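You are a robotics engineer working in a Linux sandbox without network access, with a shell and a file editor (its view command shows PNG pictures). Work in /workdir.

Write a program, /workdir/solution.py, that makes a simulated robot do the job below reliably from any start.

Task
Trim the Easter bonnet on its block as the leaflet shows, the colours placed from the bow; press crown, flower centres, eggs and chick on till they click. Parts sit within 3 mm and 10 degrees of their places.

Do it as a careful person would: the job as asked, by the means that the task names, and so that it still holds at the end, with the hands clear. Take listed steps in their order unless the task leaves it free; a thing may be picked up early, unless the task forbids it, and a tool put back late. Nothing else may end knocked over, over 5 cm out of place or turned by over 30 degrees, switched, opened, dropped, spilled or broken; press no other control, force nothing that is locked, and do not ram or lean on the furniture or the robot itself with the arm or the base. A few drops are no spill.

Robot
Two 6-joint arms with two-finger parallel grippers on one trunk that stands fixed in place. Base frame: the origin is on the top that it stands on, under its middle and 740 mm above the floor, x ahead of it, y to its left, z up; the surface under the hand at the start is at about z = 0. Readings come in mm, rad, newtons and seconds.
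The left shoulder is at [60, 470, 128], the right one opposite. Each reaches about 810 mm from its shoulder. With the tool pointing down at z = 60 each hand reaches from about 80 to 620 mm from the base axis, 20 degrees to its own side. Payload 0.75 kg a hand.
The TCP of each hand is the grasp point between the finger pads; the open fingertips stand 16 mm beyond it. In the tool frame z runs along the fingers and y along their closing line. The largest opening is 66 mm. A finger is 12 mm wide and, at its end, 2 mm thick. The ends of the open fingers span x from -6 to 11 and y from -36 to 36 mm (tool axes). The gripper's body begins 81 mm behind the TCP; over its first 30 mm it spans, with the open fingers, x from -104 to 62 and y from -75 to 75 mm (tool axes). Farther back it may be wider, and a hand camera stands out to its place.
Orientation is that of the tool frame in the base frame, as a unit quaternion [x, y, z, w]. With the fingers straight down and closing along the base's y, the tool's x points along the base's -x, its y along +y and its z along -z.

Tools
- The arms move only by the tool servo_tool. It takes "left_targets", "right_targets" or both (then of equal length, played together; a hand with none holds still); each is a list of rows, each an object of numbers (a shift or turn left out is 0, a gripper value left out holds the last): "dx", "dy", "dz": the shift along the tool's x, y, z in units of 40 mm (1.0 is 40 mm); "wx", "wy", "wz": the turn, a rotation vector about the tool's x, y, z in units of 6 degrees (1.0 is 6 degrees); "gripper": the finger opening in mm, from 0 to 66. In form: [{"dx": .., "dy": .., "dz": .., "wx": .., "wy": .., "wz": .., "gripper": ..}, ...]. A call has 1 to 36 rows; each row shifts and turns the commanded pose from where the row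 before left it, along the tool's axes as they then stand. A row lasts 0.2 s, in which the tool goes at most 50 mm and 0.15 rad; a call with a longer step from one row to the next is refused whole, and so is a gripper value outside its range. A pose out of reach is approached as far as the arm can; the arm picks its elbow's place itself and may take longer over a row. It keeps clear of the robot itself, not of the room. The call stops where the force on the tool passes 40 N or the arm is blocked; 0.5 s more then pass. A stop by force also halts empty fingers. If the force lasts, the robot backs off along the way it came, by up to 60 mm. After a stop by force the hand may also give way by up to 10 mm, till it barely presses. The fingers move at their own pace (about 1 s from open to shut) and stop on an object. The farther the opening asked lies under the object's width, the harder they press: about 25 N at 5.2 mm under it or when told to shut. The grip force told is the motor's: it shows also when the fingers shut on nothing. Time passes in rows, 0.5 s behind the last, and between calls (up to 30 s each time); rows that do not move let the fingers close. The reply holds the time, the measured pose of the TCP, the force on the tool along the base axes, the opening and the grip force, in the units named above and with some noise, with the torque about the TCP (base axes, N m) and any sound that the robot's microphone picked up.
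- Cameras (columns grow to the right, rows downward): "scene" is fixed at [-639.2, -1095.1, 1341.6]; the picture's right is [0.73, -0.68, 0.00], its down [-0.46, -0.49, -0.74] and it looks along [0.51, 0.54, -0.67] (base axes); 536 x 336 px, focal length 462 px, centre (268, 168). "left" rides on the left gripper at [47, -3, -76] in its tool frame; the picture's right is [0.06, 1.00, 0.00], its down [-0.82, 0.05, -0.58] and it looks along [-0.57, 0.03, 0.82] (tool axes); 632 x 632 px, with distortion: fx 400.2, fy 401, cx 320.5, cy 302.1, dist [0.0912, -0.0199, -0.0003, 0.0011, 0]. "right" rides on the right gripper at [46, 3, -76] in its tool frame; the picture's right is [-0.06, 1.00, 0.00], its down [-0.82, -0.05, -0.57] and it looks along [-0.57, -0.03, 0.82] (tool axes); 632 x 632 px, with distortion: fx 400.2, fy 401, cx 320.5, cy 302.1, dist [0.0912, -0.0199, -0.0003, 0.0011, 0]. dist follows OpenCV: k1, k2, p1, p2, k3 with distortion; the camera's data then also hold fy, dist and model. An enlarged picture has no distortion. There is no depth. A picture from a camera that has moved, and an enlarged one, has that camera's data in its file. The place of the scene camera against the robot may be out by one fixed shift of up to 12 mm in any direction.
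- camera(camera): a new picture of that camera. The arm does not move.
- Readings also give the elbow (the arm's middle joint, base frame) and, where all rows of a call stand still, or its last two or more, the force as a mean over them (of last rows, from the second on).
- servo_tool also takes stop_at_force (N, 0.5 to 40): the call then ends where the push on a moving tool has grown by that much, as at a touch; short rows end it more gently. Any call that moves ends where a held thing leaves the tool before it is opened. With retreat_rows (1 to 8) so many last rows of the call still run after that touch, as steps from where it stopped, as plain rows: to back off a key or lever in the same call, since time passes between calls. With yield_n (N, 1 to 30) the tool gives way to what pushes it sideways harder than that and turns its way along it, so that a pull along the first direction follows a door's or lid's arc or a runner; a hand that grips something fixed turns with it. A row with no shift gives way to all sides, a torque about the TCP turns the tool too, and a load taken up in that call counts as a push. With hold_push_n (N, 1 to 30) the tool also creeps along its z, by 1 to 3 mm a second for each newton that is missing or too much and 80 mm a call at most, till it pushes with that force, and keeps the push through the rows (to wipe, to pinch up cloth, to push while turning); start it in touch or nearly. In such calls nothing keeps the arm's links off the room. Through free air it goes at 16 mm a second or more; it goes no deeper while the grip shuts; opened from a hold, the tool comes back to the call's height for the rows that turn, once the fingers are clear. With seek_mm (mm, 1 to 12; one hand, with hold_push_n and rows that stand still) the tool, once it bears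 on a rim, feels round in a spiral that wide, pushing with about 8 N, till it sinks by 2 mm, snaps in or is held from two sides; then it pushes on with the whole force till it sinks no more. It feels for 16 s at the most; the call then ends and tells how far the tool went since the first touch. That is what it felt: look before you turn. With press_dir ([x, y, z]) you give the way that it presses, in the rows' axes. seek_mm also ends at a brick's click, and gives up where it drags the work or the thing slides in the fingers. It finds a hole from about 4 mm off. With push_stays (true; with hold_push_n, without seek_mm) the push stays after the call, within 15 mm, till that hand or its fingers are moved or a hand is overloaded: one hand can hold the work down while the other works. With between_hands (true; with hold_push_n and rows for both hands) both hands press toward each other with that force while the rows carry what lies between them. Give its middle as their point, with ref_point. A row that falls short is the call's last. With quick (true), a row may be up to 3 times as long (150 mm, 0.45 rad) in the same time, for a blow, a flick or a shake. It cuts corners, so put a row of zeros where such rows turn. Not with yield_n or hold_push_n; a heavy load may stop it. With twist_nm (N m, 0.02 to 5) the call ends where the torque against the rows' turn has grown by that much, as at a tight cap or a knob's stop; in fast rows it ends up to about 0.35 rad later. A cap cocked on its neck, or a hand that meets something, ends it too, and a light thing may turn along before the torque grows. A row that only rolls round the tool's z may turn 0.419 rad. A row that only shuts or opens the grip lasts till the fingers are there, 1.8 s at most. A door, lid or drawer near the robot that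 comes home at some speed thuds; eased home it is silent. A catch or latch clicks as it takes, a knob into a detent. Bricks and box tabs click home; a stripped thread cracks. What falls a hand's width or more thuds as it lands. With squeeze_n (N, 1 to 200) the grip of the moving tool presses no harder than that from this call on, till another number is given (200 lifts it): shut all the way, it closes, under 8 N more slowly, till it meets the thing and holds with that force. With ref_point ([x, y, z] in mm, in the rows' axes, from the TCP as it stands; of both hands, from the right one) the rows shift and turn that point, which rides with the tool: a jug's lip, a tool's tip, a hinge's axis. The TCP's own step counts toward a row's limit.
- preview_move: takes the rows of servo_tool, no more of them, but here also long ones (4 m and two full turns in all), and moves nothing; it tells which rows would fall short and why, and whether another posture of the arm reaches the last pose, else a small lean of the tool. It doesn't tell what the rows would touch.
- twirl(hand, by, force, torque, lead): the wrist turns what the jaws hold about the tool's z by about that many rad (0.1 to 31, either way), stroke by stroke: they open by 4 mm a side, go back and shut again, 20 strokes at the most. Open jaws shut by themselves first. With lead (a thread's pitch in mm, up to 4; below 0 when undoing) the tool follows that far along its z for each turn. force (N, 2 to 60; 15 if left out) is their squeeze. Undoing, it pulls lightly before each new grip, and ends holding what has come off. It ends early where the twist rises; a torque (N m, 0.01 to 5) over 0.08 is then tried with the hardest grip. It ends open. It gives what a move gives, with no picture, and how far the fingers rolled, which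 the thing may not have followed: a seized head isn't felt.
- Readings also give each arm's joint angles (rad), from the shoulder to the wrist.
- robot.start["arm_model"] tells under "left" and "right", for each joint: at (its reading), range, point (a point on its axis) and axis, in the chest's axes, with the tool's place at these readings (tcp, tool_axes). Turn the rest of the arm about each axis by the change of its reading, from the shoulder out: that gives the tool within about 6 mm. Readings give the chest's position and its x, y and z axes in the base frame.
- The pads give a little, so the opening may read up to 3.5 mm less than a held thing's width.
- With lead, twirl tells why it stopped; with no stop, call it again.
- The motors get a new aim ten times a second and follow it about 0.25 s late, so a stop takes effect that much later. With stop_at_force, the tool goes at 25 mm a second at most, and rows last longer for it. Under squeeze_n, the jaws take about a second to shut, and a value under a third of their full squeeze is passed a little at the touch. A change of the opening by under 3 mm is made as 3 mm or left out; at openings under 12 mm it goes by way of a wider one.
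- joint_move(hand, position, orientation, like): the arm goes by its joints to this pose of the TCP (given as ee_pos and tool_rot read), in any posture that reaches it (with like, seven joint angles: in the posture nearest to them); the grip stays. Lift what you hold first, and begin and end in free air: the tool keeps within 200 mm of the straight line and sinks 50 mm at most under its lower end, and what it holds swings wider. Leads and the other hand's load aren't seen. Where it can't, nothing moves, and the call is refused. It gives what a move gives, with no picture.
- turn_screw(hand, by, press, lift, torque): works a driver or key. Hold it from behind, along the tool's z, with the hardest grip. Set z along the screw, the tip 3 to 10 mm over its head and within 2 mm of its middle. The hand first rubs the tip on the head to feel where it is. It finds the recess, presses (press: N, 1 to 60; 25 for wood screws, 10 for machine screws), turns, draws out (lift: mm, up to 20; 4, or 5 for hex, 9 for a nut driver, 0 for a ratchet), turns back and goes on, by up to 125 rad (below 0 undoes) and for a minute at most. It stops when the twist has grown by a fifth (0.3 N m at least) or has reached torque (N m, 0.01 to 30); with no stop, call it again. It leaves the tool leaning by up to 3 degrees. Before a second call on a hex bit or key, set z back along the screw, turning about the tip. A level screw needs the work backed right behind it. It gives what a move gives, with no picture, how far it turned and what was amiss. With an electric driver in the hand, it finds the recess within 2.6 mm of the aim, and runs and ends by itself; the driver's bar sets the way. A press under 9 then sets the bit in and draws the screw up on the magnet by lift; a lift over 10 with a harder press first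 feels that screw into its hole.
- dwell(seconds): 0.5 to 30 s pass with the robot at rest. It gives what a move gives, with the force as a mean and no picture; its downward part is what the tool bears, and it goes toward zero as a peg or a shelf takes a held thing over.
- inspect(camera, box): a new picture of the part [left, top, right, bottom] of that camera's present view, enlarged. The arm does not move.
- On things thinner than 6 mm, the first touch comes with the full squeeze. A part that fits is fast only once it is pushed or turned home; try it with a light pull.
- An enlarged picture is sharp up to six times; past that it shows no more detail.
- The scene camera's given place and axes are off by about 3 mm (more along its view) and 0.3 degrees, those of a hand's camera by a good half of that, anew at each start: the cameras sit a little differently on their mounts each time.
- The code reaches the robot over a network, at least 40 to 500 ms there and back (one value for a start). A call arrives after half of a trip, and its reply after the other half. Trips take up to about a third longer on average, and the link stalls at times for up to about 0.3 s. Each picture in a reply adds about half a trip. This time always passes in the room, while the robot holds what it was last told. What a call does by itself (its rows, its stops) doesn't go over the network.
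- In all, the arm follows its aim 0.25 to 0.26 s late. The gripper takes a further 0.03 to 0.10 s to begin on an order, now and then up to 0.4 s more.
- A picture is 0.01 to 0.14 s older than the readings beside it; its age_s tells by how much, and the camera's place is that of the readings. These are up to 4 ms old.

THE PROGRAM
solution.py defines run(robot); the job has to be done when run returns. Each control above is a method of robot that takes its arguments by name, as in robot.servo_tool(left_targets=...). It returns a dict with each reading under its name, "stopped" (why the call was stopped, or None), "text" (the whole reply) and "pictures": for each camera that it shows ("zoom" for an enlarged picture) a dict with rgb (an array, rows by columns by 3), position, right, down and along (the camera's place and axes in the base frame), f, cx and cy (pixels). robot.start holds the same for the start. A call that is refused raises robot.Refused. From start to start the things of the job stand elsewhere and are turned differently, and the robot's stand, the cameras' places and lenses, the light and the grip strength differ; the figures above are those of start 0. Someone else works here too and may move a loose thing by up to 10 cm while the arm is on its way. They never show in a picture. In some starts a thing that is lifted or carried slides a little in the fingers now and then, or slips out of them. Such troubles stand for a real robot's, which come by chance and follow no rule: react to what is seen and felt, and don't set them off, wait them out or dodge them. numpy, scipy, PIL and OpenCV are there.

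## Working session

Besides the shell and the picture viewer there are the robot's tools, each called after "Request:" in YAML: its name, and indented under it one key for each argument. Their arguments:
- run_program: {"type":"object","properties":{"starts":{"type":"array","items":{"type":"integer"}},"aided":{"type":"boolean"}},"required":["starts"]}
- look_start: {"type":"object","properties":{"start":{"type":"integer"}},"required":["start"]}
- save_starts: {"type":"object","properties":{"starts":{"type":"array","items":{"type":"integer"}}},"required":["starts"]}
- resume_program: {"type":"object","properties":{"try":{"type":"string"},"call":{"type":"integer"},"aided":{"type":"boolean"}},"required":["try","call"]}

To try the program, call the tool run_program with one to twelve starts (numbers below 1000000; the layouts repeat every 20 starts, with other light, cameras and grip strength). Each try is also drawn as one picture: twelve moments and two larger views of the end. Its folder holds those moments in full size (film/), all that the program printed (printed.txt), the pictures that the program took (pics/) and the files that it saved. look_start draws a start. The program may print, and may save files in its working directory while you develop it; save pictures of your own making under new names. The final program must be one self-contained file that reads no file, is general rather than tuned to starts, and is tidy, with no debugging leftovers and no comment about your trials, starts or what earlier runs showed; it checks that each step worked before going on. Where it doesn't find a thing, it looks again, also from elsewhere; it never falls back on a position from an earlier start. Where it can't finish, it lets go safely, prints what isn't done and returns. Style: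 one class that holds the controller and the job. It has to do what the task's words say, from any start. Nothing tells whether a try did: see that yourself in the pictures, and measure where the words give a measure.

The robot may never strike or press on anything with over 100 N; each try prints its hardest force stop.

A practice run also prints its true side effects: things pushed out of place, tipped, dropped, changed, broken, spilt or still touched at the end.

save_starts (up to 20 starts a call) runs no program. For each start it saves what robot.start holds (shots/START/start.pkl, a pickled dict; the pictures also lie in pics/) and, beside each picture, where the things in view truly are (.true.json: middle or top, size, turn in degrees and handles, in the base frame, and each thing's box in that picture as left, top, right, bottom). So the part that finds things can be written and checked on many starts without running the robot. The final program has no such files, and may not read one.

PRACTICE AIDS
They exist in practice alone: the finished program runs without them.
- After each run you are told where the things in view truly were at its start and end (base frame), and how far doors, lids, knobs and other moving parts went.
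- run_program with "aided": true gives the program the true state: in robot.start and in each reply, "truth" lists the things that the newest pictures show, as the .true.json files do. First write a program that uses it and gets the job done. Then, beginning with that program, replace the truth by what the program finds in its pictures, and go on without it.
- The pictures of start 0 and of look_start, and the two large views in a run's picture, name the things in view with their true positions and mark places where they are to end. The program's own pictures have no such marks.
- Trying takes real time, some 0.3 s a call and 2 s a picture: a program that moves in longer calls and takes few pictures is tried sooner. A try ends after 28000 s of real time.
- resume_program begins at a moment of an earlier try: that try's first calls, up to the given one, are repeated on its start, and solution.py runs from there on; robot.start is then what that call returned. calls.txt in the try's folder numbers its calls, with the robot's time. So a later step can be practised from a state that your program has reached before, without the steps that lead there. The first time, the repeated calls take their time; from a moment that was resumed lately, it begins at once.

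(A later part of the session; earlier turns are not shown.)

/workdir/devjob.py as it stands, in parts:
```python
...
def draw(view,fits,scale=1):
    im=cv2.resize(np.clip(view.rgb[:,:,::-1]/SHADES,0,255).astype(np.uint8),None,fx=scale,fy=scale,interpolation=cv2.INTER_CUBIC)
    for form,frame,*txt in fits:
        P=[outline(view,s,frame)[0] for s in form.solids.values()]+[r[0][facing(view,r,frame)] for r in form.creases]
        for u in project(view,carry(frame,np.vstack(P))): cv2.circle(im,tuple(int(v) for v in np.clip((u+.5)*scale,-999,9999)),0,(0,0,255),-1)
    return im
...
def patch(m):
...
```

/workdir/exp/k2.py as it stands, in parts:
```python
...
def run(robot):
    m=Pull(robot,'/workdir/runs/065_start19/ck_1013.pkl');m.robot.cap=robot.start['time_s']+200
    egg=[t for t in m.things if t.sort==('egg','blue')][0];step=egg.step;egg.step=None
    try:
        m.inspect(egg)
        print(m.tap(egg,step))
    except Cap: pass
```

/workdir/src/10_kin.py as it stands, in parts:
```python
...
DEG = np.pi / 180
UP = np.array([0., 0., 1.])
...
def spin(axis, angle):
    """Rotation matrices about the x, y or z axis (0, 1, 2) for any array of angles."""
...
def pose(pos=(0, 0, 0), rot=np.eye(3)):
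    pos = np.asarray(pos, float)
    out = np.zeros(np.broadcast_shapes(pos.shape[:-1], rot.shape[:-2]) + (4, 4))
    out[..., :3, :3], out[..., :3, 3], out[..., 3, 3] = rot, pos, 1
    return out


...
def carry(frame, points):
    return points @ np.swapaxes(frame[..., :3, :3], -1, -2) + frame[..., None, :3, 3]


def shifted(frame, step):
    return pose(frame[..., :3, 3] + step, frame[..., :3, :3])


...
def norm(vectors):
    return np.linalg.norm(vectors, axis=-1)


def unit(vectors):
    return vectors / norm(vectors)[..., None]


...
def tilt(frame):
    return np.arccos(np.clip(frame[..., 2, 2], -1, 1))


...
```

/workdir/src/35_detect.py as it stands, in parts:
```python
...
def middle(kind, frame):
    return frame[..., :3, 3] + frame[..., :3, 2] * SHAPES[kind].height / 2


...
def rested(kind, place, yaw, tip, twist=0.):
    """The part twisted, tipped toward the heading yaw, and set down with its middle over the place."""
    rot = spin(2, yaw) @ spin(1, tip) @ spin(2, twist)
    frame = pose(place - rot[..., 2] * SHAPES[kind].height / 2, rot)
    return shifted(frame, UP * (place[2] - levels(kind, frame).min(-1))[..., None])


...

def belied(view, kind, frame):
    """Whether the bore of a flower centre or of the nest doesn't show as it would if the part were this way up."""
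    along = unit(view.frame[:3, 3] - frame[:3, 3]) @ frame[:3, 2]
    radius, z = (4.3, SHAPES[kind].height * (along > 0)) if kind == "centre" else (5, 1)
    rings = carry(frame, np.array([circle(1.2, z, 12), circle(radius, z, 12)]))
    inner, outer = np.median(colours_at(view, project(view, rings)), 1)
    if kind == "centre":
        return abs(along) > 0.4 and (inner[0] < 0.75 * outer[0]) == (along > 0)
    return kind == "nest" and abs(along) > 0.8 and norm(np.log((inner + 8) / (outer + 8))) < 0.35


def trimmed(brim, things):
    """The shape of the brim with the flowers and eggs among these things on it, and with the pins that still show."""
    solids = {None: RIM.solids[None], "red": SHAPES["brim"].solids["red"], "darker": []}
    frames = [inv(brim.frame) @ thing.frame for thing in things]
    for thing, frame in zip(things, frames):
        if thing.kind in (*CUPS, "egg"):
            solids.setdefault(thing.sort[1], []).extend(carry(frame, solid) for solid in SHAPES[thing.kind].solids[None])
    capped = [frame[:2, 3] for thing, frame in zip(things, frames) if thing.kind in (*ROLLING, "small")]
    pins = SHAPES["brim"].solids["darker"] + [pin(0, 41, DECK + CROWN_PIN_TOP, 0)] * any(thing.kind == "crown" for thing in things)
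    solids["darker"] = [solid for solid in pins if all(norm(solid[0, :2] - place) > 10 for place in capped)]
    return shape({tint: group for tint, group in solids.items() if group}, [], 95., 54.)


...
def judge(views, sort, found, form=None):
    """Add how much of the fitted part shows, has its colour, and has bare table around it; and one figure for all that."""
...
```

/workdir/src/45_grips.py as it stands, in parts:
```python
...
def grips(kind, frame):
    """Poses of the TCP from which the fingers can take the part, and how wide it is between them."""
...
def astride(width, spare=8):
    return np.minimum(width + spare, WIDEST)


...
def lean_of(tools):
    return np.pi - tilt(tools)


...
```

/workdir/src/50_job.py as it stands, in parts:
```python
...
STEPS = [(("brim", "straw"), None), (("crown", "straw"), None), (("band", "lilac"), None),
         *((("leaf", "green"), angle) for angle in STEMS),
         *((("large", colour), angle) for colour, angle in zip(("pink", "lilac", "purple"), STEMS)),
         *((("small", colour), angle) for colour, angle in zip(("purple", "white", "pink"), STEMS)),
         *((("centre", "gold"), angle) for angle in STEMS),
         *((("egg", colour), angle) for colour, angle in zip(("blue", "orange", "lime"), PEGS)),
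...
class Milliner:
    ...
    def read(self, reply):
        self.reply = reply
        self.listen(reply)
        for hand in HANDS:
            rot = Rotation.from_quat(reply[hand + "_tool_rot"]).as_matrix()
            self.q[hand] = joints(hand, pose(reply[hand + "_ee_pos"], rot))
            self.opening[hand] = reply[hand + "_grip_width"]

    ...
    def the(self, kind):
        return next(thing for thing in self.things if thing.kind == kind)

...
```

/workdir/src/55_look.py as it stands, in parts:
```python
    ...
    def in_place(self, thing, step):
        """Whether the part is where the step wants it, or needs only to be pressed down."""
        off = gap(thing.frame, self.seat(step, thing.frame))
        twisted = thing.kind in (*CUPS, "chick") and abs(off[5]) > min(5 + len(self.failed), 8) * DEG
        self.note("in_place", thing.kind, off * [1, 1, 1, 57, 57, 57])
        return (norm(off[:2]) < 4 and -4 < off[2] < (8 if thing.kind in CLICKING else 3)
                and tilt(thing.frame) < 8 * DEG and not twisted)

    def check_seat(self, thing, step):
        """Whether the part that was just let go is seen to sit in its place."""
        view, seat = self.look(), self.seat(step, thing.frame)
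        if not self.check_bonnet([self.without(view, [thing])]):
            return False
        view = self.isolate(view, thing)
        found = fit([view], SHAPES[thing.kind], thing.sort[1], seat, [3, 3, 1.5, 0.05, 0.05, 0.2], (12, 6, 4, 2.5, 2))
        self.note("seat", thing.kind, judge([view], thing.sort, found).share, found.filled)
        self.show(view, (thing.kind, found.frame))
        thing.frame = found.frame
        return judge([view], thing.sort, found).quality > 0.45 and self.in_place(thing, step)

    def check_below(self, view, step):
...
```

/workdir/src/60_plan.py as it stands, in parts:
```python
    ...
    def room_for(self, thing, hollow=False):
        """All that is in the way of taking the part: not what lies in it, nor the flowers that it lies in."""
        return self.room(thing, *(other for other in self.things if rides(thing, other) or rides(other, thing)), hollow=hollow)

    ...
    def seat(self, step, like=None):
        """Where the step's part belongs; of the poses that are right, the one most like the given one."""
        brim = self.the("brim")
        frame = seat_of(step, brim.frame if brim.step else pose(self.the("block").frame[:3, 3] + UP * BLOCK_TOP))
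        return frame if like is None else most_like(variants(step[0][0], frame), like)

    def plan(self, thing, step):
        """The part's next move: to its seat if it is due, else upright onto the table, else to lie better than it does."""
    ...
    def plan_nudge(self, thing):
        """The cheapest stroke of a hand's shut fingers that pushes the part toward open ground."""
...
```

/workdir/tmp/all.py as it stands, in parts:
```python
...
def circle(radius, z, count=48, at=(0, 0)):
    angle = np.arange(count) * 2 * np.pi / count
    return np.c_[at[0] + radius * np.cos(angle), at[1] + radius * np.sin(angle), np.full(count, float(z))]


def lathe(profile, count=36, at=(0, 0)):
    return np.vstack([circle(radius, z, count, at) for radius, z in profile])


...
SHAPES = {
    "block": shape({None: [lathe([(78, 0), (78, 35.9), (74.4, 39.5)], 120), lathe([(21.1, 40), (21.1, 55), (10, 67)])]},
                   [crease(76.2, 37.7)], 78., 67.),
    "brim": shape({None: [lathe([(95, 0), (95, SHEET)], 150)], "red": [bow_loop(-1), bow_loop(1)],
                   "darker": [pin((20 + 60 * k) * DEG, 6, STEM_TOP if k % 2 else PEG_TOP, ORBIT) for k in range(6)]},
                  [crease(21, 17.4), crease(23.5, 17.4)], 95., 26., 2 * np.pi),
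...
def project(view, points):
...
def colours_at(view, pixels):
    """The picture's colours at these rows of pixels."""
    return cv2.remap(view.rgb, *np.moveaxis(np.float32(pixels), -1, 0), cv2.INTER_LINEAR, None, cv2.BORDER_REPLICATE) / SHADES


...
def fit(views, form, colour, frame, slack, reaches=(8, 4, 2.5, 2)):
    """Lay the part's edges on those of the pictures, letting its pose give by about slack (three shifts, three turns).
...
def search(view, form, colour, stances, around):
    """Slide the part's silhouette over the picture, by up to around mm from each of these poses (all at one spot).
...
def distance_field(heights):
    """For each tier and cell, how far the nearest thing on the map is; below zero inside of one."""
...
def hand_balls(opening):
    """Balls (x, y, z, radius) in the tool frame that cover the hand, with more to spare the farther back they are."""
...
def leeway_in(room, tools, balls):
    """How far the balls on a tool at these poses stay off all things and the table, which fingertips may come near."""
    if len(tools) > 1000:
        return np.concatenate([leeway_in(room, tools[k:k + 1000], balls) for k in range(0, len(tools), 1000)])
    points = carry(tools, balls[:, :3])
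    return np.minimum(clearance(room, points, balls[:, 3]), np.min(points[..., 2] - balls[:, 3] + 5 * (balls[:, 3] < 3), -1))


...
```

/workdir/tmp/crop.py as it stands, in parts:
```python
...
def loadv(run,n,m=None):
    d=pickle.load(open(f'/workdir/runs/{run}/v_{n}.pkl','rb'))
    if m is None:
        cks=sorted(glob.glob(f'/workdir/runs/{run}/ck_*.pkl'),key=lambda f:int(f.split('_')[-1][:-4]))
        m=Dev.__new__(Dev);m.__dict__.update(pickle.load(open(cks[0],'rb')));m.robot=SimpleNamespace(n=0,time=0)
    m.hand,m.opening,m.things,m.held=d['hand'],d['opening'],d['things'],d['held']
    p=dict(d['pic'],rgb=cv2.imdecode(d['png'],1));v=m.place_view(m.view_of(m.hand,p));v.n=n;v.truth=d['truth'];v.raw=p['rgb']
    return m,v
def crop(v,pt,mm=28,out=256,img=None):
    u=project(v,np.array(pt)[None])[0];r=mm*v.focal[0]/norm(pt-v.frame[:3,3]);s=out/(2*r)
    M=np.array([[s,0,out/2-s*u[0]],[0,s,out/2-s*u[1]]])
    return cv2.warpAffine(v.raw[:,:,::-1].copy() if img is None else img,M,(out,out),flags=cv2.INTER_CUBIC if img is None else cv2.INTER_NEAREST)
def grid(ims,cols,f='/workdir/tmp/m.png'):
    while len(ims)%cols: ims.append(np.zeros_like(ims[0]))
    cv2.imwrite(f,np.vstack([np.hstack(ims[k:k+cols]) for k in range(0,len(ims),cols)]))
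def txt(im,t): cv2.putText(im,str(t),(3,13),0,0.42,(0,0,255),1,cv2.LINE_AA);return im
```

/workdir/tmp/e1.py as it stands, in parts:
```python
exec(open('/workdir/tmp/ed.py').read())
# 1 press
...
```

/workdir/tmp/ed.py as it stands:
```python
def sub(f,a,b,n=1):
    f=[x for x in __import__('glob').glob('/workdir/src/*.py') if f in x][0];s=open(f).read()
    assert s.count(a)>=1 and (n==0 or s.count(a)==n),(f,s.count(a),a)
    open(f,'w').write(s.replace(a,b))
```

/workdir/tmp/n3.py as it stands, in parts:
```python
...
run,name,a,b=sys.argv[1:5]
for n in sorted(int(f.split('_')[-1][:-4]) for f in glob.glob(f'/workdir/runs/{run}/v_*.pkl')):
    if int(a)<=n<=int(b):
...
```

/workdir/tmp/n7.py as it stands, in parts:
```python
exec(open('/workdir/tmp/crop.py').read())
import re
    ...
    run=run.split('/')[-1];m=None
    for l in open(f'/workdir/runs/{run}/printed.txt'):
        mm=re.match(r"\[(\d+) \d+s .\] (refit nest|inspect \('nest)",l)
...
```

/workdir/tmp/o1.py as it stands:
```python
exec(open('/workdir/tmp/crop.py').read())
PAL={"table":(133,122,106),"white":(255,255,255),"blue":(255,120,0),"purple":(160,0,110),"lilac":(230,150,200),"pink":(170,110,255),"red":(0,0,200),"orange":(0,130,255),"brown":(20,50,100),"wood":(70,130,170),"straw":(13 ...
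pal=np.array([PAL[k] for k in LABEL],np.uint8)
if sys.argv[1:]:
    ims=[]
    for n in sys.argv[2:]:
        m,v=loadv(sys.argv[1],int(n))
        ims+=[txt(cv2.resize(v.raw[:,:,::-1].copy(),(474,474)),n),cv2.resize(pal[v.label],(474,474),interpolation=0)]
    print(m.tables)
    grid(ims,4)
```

```bash
cd /workdir; cat > tmp/r1.py <<'EOF'
exec(open('/workdir/tmp/crop.py').read())
import re
ims=[]
for s in (0,1,10,11,12,13,15,19,6,7,8):
    run=f'065_start{s}'
    n=[int(re.match(r'\[(\d+)',l)[1]) for l in open(f'/workdir/runs/{run}/printed.txt') if 'seat nest' in l][0]
    m,v=loadv(run,n);th=m.the('nest');fr=m.seat(STEPS[-2])
    out=[]
    for f in (fr,fr@pose(UP*13,spin(0,np.pi))):
        rings=carry(f,np.array([circle(1.2,1,12),circle(5,1,12)]));i,o=np.median(colours_at(v,project(v,rings)),1)
        out.append((round(norm(np.log((i+8)/(o+8))),2),belied(v,'nest',f)))
    print(s,out,unit(v.frame[:3,3]-fr[:3,3])[2]);ims.append(txt(crop(v,fr[:3,3],30),s))
grid(ims,4)
run='065_start1'
ns=sorted(int(f.split('_')[-1][:-4]) for f in glob.glob(f'/workdir/runs/{run}/v_*.pkl'));print(ns[-5:])
m,v=loadv(run,ns[-2]);m.field=distance_field(m.heights);patch(m)
th=m.the('chick');print(middle('chick',th.frame),tilt(th.frame)/DEG,th.known)
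EOF
python tmp/r1.py
```

```text
0 [(np.float64(0.18), np.True_), (np.float64(1.1), np.False_)] 0.9654497306879831
1 [(np.float64(0.32), np.True_), (np.float64(0.27), np.True_)] 0.9637108141303631
10 [(np.float64(0.5), np.False_), (np.float64(1.54), np.False_)] 0.9564984188751254
11 [(np.float64(0.55), np.False_), (np.float64(0.57), np.False_)] 0.9570265199293202
12 [(np.float64(0.16), np.True_), (np.float64(0.88), np.False_)] 0.9626525538962153
13 [(np.float64(0.6), np.False_), (np.float64(0.92), np.False_)] 0.9081756506096494
15 [(np.float64(0.39), np.False_), (np.float64(1.2), np.False_)] 0.9650917766425465
19 [(np.float64(0.7), np.False_), (np.float64(1.12), np.False_)] 0.9911935439081095
6 [(np.float64(0.57), np.False_), (np.float64(0.59), np.False_)] 0.9595530816218949
7 [(np.float64(0.59), np.False_), (np.float64(1.53), np.False_)] 0.9611558180126382
8 [(np.float64(0.66), np.False_), (np.float64(1.4), np.False_)] 0.9666749068915951
[1512, 1515, 1527, 1529, 1534]
[318.9  -10.91  55.02] 97.31948656996865 1
```

View /workdir/tmp/m.png

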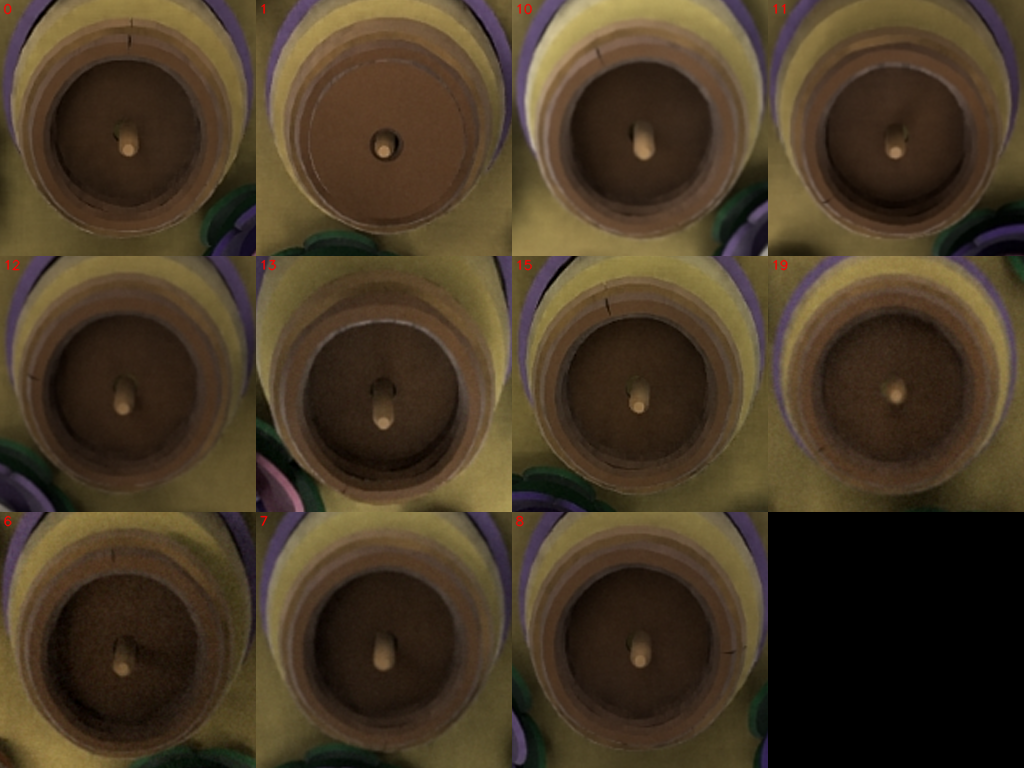

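```bash
cd /workdir; grep -l nest tmp/n*.py; cat tmp/n4.py; cat tmp/n5.py; df -h . | tail -1
```

```text
tmp/n1.py
tmp/n2.py
tmp/n7.py
exec(open('/workdir/tmp/crop.py').read())
from collections import defaultdict
R=defaultdict(list)
for run in sorted(glob.glob('/workdir/runs/065_start*')+glob.glob('/workdir/runs/058_start*')+glob.glob('/workdir/runs/050_start*')):
    per=defaultdict(list)
    for f in glob.glob(run+'/v_*.pkl'):
        n=int(f.split('_')[-1][:-4])
        if n<700: continue
        d=pickle.load(open(f,'rb'));T=d['truth'] or []
        b=[t for t in T if 'brim' in t['name']]
        if not b: continue
        b=b[0]
        for t in T:
            if 'egg' in t['name'] or 'centre' in t['name']:
                o=np.subtract(t['centre'],b['centre'])
                if abs(norm(o[:2])-66)<5 and o[2]<(10 if 'egg' in t['name'] else 14) and o[2]>0 and t['tilt']<12:
                    a=(heading(o)/DEG-b['yaw'])%360
                    per[t['name'],round(a/20)].append((a,norm(o[:2]),t['centre'][2],t['tilt'],n))
    for k,v in per.items():
        R[k].append(np.mean(v,0)[:4])
        if 'egg' in k[0]: print(run[-11:],k,len(v),np.mean(v,0).round(1),[(x[4],x[2],x[3]) for x in sorted(v,key=lambda x:x[4])][:8])
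for k,v in R.items(): print(k,len(v),np.mean(v,0),np.std(v,0))
import sys;A=sys.argv[1:];sys.argv=sys.argv[:1]
exec(open('/workdir/tmp/o1.py').read())
ims=[]
for a in A:
    run,n=a.split(':');m,v=loadv(run,int(n))
    rgb=v.rgb/SHADES;log=np.log(cv2.GaussianBlur(np.float32(rgb),(0,0),.7)+8)-np.log(TABLE_RGB+8)
    red,blue=log[...,0]-log[...,1],log[...,2]-log[...,1]
    lab=HUE_TABLES[(0,*np.clip(np.array([red,blue])*100+160.5,0,319).astype(int))]
    F=cv2.erode(silhouette(v,fingers(m.opening[m.hand],(0,20,40,60,85)),v.tool),np.ones((7,7)))>0
    D=(lab<=1)&(log.mean(2)<-.8);out=D&~(cv2.dilate(np.uint8(F),np.ones((25,25)))>0)
    pc=lambda x:np.percentile(x,[5,50,95]).round(2) if len(x) else None
    print(a,'finger lvl',pc(log.mean(2)[F&D]),'r-b',pc((red-blue)[F&D]),'| other',out.sum(),pc(log.mean(2)[out]),pc((red-blue)[out]))
    new=lab.copy();new[(lab<=1)&(log.mean(2)<np.where(red-blue<0.12,-1.5,-.8))]=LABEL['dark'];old=lab.copy();old[D]=LABEL['dark']
    ims+=[cv2.resize(x,(316,316),interpolation=cv2.INTER_AREA) for x in (np.uint8(np.clip(v.raw[:,:,::-1]*1.6,0,255)),pal[old],pal[new])]
grid(ims,6)
/dev/vda        252G   16G   66G  20% /
```

```bash
cd /workdir; cat tmp/n1.py; echo -----; cat tmp/n7.py
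```

```text
exec(open('/workdir/tmp/crop.py').read())
run=sys.argv[1];ims=[]
for n in sys.argv[2:]:
    m,v=loadv(run,int(n));t=[t for t in v.truth if 'nest' in t['name']][0]
    # locate via brown pixels near truth
    pt=np.array(t['centre']);u=project(v,pt[None])[0]
    ys,xs=np.nonzero(is_colour(v.label,'brown'));d=np.hypot(xs-u[0],ys-u[1]);r=35*400/norm(pt-v.frame[:3,3])
    c=np.array([xs[d<r].mean(),ys[d<r].mean()]);p=at_height(v,c,pt[2])
    ims.append(txt(crop(v,p,32,300),f"{n} tilt{t['tilt']}"))
grid(ims,4)
-----
exec(open('/workdir/tmp/crop.py').read())
import re
def contrast(view,frame):
    along=unit(view.frame[:3,3]-frame[:3,3])@frame[:3,2]
    rings=carry(frame,np.array([circle(1.2,1,12),circle(5,1,12)]))
    inner,outer=np.log(np.median(colours_at(view,project(view,rings)),1)+8)
    return round(float(norm(inner-outer)),2),round(along,2)
for run in sorted(glob.glob('/workdir/runs/065_start*')+glob.glob('/workdir/runs/058_start*')):
    run=run.split('/')[-1];m=None
    for l in open(f'/workdir/runs/{run}/printed.txt'):
        mm=re.match(r"\[(\d+) \d+s .\] (refit nest|inspect \('nest)",l)
        if not mm: continue
        n=int(mm[1]);m,v=loadv(run,n,m);th=m.the('nest');c=middle('nest',th.frame);c[2]=0
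        T=[t['tilt'] for t in v.truth if 'nest' in t['name']];out=[]
        for tip in (0,np.pi):
            st=rested('nest',c,0,tip);st=search(v,SHAPES['nest'],'brown',[st],20)[1][0]
            f=judge([v],th.sort,fit([v],SHAPES['nest'],'brown',st,[4,4,1.2,.02,.02,.05],(12,6,4,2.5,2)))
            out+=[round(f.quality,2),contrast(v,f.frame)]
        print(run,n,T,*out)
```

```bash
cd /workdir; cat > tmp/r2.py <<'EOF'
exec(open('/workdir/tmp/crop.py').read())
import re
def contrast(view,frame):
    along=unit(view.frame[:3,3]-frame[:3,3])@frame[:3,2]
    rings=carry(frame,np.array([circle(8,2 if along>0 else 0,24),circle(18.5,11 if along>0 else 3,24)]))
    inner,outer=np.median(colours_at(view,project(view,rings))[...,0],1)
    return round(float(inner/outer),2),round(float(along),2)
ims=[]
for run in sorted(glob.glob('/workdir/runs/065_start*')+glob.glob('/workdir/runs/058_start*')):
    run=run.split('/')[-1];m=None;k=0
    for l in open(f'/workdir/runs/{run}/printed.txt'):
        mm=re.match(r"\[(\d+) \d+s .\] (refit nest|inspect \('nest|seat nest)",l)
        if not mm: continue
        k+=1
        if 'refit' in mm[2] and k%2==0: continue
        n=int(mm[1]);m,v=loadv(run,n,m);th=m.the('nest');c=middle('nest',th.frame);c[2]=0 if 'seat' not in mm[2] else 78.5
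        T=[t['tilt'] for t in v.truth if 'nest' in t['name']];out=[]
        for tip in (0,np.pi):
            st=rested('nest',c,0,tip);st=search(v,SHAPES['nest'],'brown',[st],20)[1][0]
            f=judge([v],th.sort,fit([v],SHAPES['nest'],'brown',st,[4,4,1.2,.02,.02,.05],(12,6,4,2.5,2)))
            out+=[round(f.quality,2),contrast(v,f.frame)]
        print(run,n,mm[2][:5],T,*out)
EOF
python tmp/r2.py
```

```text
058_start16 1107 refit [0] 0.85 (0.69, 0.96) 0.86 (0.66, -0.95)
058_start16 1114 refit [0] 0.78 (0.71, 0.91) 0.77 (0.68, -0.88)
058_start16 1136 seat  [0] 0.83 (0.64, 0.96) 0.79 (0.63, -0.95)
058_start17 1325 refit [0] 0.8 (0.7, 0.96) 0.86 (0.67, -0.96)
058_start17 1332 refit [0] 0.61 (0.78, 0.9) 0.46 (0.61, -0.87)
058_start17 1351 seat  [0] 0.86 (0.71, 0.96) 0.8 (0.65, -0.95)
058_start2 1211 refit [0] 0.86 (0.64, 0.96) 0.87 (0.62, -0.96)
058_start2 1219 refit [0] 0.78 (0.66, 0.91) 0.8 (0.64, -0.87)
058_start2 1243 seat  [0] 0.84 (0.58, 0.96) 0.73 (0.57, -0.96)
058_start3 1486 refit [0] 0.86 (0.63, 0.96) 0.86 (0.61, -0.96)
058_start3 1496 refit [0] 0.59 (0.73, 0.9) 0.57 (0.57, -0.87)
058_start3 1515 seat  [0] 0.78 (0.63, 0.96) 0.74 (0.6, -0.95)
058_start5 934 refit [0] 0.9 (0.7, 0.96) 0.89 (0.68, -0.96)
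058_start5 942 refit [0] 0.86 (0.71, 0.92) 0.78 (0.66, -0.89)
058_start5 964 seat  [0] 0.75 (0.69, 0.97) 0.81 (0.67, -0.96)
058_start9 1091 refit [0] 0.91 (0.63, 0.96) 0.91 (0.64, -0.95)
058_start9 1098 refit [0] 0.8 (0.65, 0.91) 0.77 (0.65, -0.88)
058_start9 1117 inspe [0] 0.88 (0.65, 0.95) 0.92 (0.64, -0.94)
058_start9 1119 refit [0] 0.48 (0.88, 0.65) 0.6 (0.5, -0.58)
058_start9 1126 refit [0] 0.25 (0.63, 0.31) 0.27 (0.86, -0.18)
058_start9 1143 inspe [0] 0.88 (0.75, 0.9) 0.9 (0.67, -0.89)
058_start9 1145 refit [0] 0.79 (0.64, 0.96) 0.77 (0.6, -0.95)
058_start9 1152 refit [0] 0.76 (0.61, 0.92) 0.69 (0.5, -0.88)
058_start9 1172 seat  [0] 0.79 (0.59, 0.96) 0.71 (0.52, -0.96)
065_start0 1665 refit [0] 0.9 (0.68, 0.96) 0.9 (0.66, -0.95)
065_start0 1672 refit [0] 0.85 (0.66, 0.92) 0.8 (0.67, -0.88)
065_start0 1697 seat  [0] 0.82 (0.65, 0.97) 0.82 (0.66, -0.96)
065_start1 1058 refit [0] 0.92 (0.69, 0.95) 0.92 (0.68, -0.94)
065_start1 1065 refit [0] 0.79 (0.71, 0.91) 0.75 (0.65, -0.87)
065_start1 1085 inspe [0] 0.89 (0.74, 0.94) 0.86 (0.69, -0.93)
065_start1 1088 refit [0] 0.69 (0.87, 0.63) 0.46 (0.38, -0.54)
065_start1 1096 refit [0] 0.33 (0.99, 0.42) 0.33 (0.41, -0.28)
065_start1 1105 inspe [0] 0.81 (0.81, 0.83) 0.87 (0.57, -0.79)
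065_start1 1111 refit [0] 0.38 (1.08, 0.4) 0.41 (0.62, -0.29)
065_start1 1119 refit [0] 0.28 (0.54, 0.28) 0.29 (1.04, -0.15)
065_start1 1134 inspe [180] 0.81 (1.05, 0.94) 0.91 (1.06, -0.92)
065_start1 1137 refit [180] 0.57 (0.99, 0.63) 0.51 (1.06, -0.54)
065_start1 1147 inspe [180] 0.87 (1.04, 0.94) 0.88 (1.01, -0.93)
065_start1 1153 refit [180] 0.75 (1.22, 0.93) 0.84 (1.17, -0.91)
065_start1 1180 seat  [180] 0.84 (1.14, 0.97) 0.88 (1.1, -0.96)
065_start10 1161 refit [0] 0.81 (0.59, 0.96) 0.83 (0.59, -0.95)
065_start10 1168 refit [0] 0.9 (0.67, 0.9) 0.82 (0.62, -0.86)
065_start10 1188 seat  [0] 0.75 (0.55, 0.96) 0.76 (0.53, -0.95)
065_start11 1071 refit [0] 0.86 (0.73, 0.96) 0.94 (0.66, -0.95)
065_start11 1079 refit [0] 0.63 (0.78, 0.9) 0.54 (0.57, -0.86)
065_start11 1103 seat  [0] 0.8 (0.71, 0.96) 0.84 (0.63, -0.95)
065_start12 1273 refit [0] 0.94 (0.68, 0.96) 0.94 (0.67, -0.95)
065_start12 1281 refit [0] 0.87 (0.76, 0.92) 0.82 (0.66, -0.88)
065_start12 1300 seat  [0] 0.84 (0.7, 0.96) 0.79 (0.69, -0.96)
065_start13 1149 refit [0] 0.88 (0.63, 0.95) 0.9 (0.6, -0.94)
065_start13 1157 refit [0] 0.87 (0.57, 0.91) 0.6 (0.47, -0.89)
065_start13 1195 seat  [0] 0.73 (0.61, 0.91) 0.75 (0.46, -0.89)
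065_start15 1571 refit [0] 0.92 (0.69, 0.96) 0.91 (0.65, -0.94)
065_start15 1577 refit [0] 0.84 (0.65, 0.91) 0.74 (0.65, -0.87)
065_start15 1601 seat  [0] 0.84 (0.69, 0.97) 0.76 (0.64, -0.96)
065_start19 1249 refit [0] 0.79 (0.63, 0.99) 0.75 (0.62, -0.99)
065_start19 1256 refit [0] 0.86 (0.6, 0.97) 0.8 (0.59, -0.97)
065_start19 1282 seat  [0] 0.86 (0.67, 0.99) 0.74 (0.66, -0.99)
065_start6 981 refit [0] 0.84 (0.8, 0.96) 0.82 (0.72, -0.95)
065_start6 988 refit [0] 0.81 (0.82, 0.91) 0.73 (0.44, -0.88)
065_start6 1012 seat  [0] 0.8 (0.64, 0.96) 0.81 (0.57, -0.95)
065_start7 1073 refit [0] 0.88 (0.7, 0.96) 0.82 (0.7, -0.96)
065_start7 1081 refit [0] 0.82 (0.75, 0.91) 0.75 (0.66, -0.87)
065_start7 1101 seat  [0] 0.76 (0.56, 0.96) 0.8 (0.52, -0.96)
065_start8 1151 refit [0] 0.85 (0.68, 0.96) 0.84 (0.68, -0.95)
065_start8 1158 refit [0] 0.75 (0.72, 0.92) 0.71 (0.69, -0.88)
065_start8 1179 seat  [0] 0.85 (0.62, 0.97) 0.77 (0.62, -0.96)
```

```bash
cd /workdir; python - <<'EOF'
exec(open('/workdir/tmp/ed.py').read())
s=open('src/35_detect.py').read()
a=s.index('def belied');b=s.index('def trimmed')
s=s[:a]+'''def belied(view, kind, frame):
    """Whether a flower centre or the nest shows the camera its other end: one end of each is darker in the middle."""
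    along = unit(view.frame[:3, 3] - frame[:3, 3]) @ frame[:3, 2]
    top = along > 0
    rings = [(1.2, 24 * top), (4.3, 24 * top)] if kind == "centre" else [(8, 2 * top), (18.5, 3 + 8 * top)]
    inner, outer = np.median(colours_at(view, project(view, carry(frame, lathe(rings, 16).reshape(2, -1, 3))))[..., 0], 1)
    if kind == "centre":
        return abs(along) > 0.4 and (inner < 0.75 * outer) == top
    return kind == "nest" and abs(along) > 0.8 and (inner < 0.9 * outer) != top


'''+s[b:]
open('src/35_detect.py','w').write(s)
sub('55_','''        return judge([view], thing.sort, found).quality > 0.45 and self.in_place(thing, step)
''','''        seen = judge([view], thing.sort, found).quality > 0.45 and not belied(view, thing.kind, found.frame)
        return seen and self.in_place(thing, step)
''')
EOF
cat > tmp/r3.py <<'EOF'
exec(open('/workdir/tmp/crop.py').read())
run='065_start1'
m,v=loadv(run,1534);m.field=distance_field(m.heights);patch(m)
th=m.the('chick');print(middle('chick',th.frame),tilt(th.frame)/DEG,th.known)
m.failed=[]
mv=m.plan(th,STEPS[-1]);print(mv.cost)
tools,w=grips('chick',th.frame);room=m.room_for(th)
for t,ww in zip(tools,w):
    f=leeway_in(room,shifted(t,np.outer([0,3,6],UP)),hand_balls(astride(ww)))
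    if f.max()>-9: print(ww,round(lean_of(t)/DEG),f)
st=m.plan_nudge(th)
m,v=loadv(run,1529);cv2.imwrite('tmp/m.png',draw(v,[(SHAPES['chick'],th.frame)]))
EOF
python tmp/r3.py
```

```text
[321.25 -11.38  53.56] 96.83687253141876 2
[0 0s l] plan [inf inf inf inf inf]
inf
28.0 0 [-10.69 -10.58  -8.75]
28.0 12 [-7.26 -7.26 -7.26]
28.0 23 [-5.68 -5.68 -5.68]
28.0 34 [-5.06 -4.85 -4.85]
28.0 41 [-5.02 -4.88 -4.88]
28.0 46 [-4.85 -4.85 -4.85]
28.0 51 [-4.78 -4.78 -4.78]
28.0 56 [-5.58 -4.67 -4.67]
28.0 12 [-10.36  -9.06  -8.15]
28.0 23 [-7.4 -7.4 -6.9]
28.0 34 [-5.52 -5.52 -5.52]
28.0 41 [-5.02 -4.88 -4.88]
28.0 46 [-4.85 -4.85 -4.85]
28.0 51 [-4.78 -4.78 -4.78]
28.0 56 [-4.67 -4.67 -4.67]
40.0 7 [-11.18  -8.18  -7.71]
40.0 14 [-11.87  -9.09  -6.77]
40.0 14 [-12.09  -9.09  -7.6 ]
40.0 24 [-12.52  -9.73  -6.73]
40.0 24 [-12.73  -9.73  -7.34]
40.0 35 [-12.96 -10.17  -7.17]
40.0 35 [-13.17 -10.17  -7.17]
40.0 41 [-13.12 -10.34  -7.41]
40.0 41 [-13.34 -10.34  -7.64]
40.0 46 [-13.25 -10.4   -7.96]
40.0 46 [-13.4  -10.4   -8.13]
40.0 51 [-13.42 -10.42  -8.58]
40.0 56 [-13.17 -10.73  -8.99]
40.0 7 [-11.18  -8.18  -7.71]
40.0 14 [-12.09  -9.09  -7.6 ]
40.0 14 [-11.87  -9.09  -6.77]
40.0 24 [-12.73  -9.73  -7.34]
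40.0 24 [-12.52  -9.73  -6.73]
40.0 35 [-13.17 -10.17  -7.17]
40.0 35 [-12.96 -10.17  -8.13]
40.0 41 [-13.34 -10.34  -7.34]
40.0 41 [-13.12 -10.34  -8.76]
40.0 46 [-13.4  -10.4   -7.48]
40.0 51 [-13.42 -10.42  -7.88]
40.0 56 [-13.17 -10.38  -8.25]
[0 0s l] nudge inf [321.25 -11.38  53.56] left [37.  0.  0.] 0.0
```

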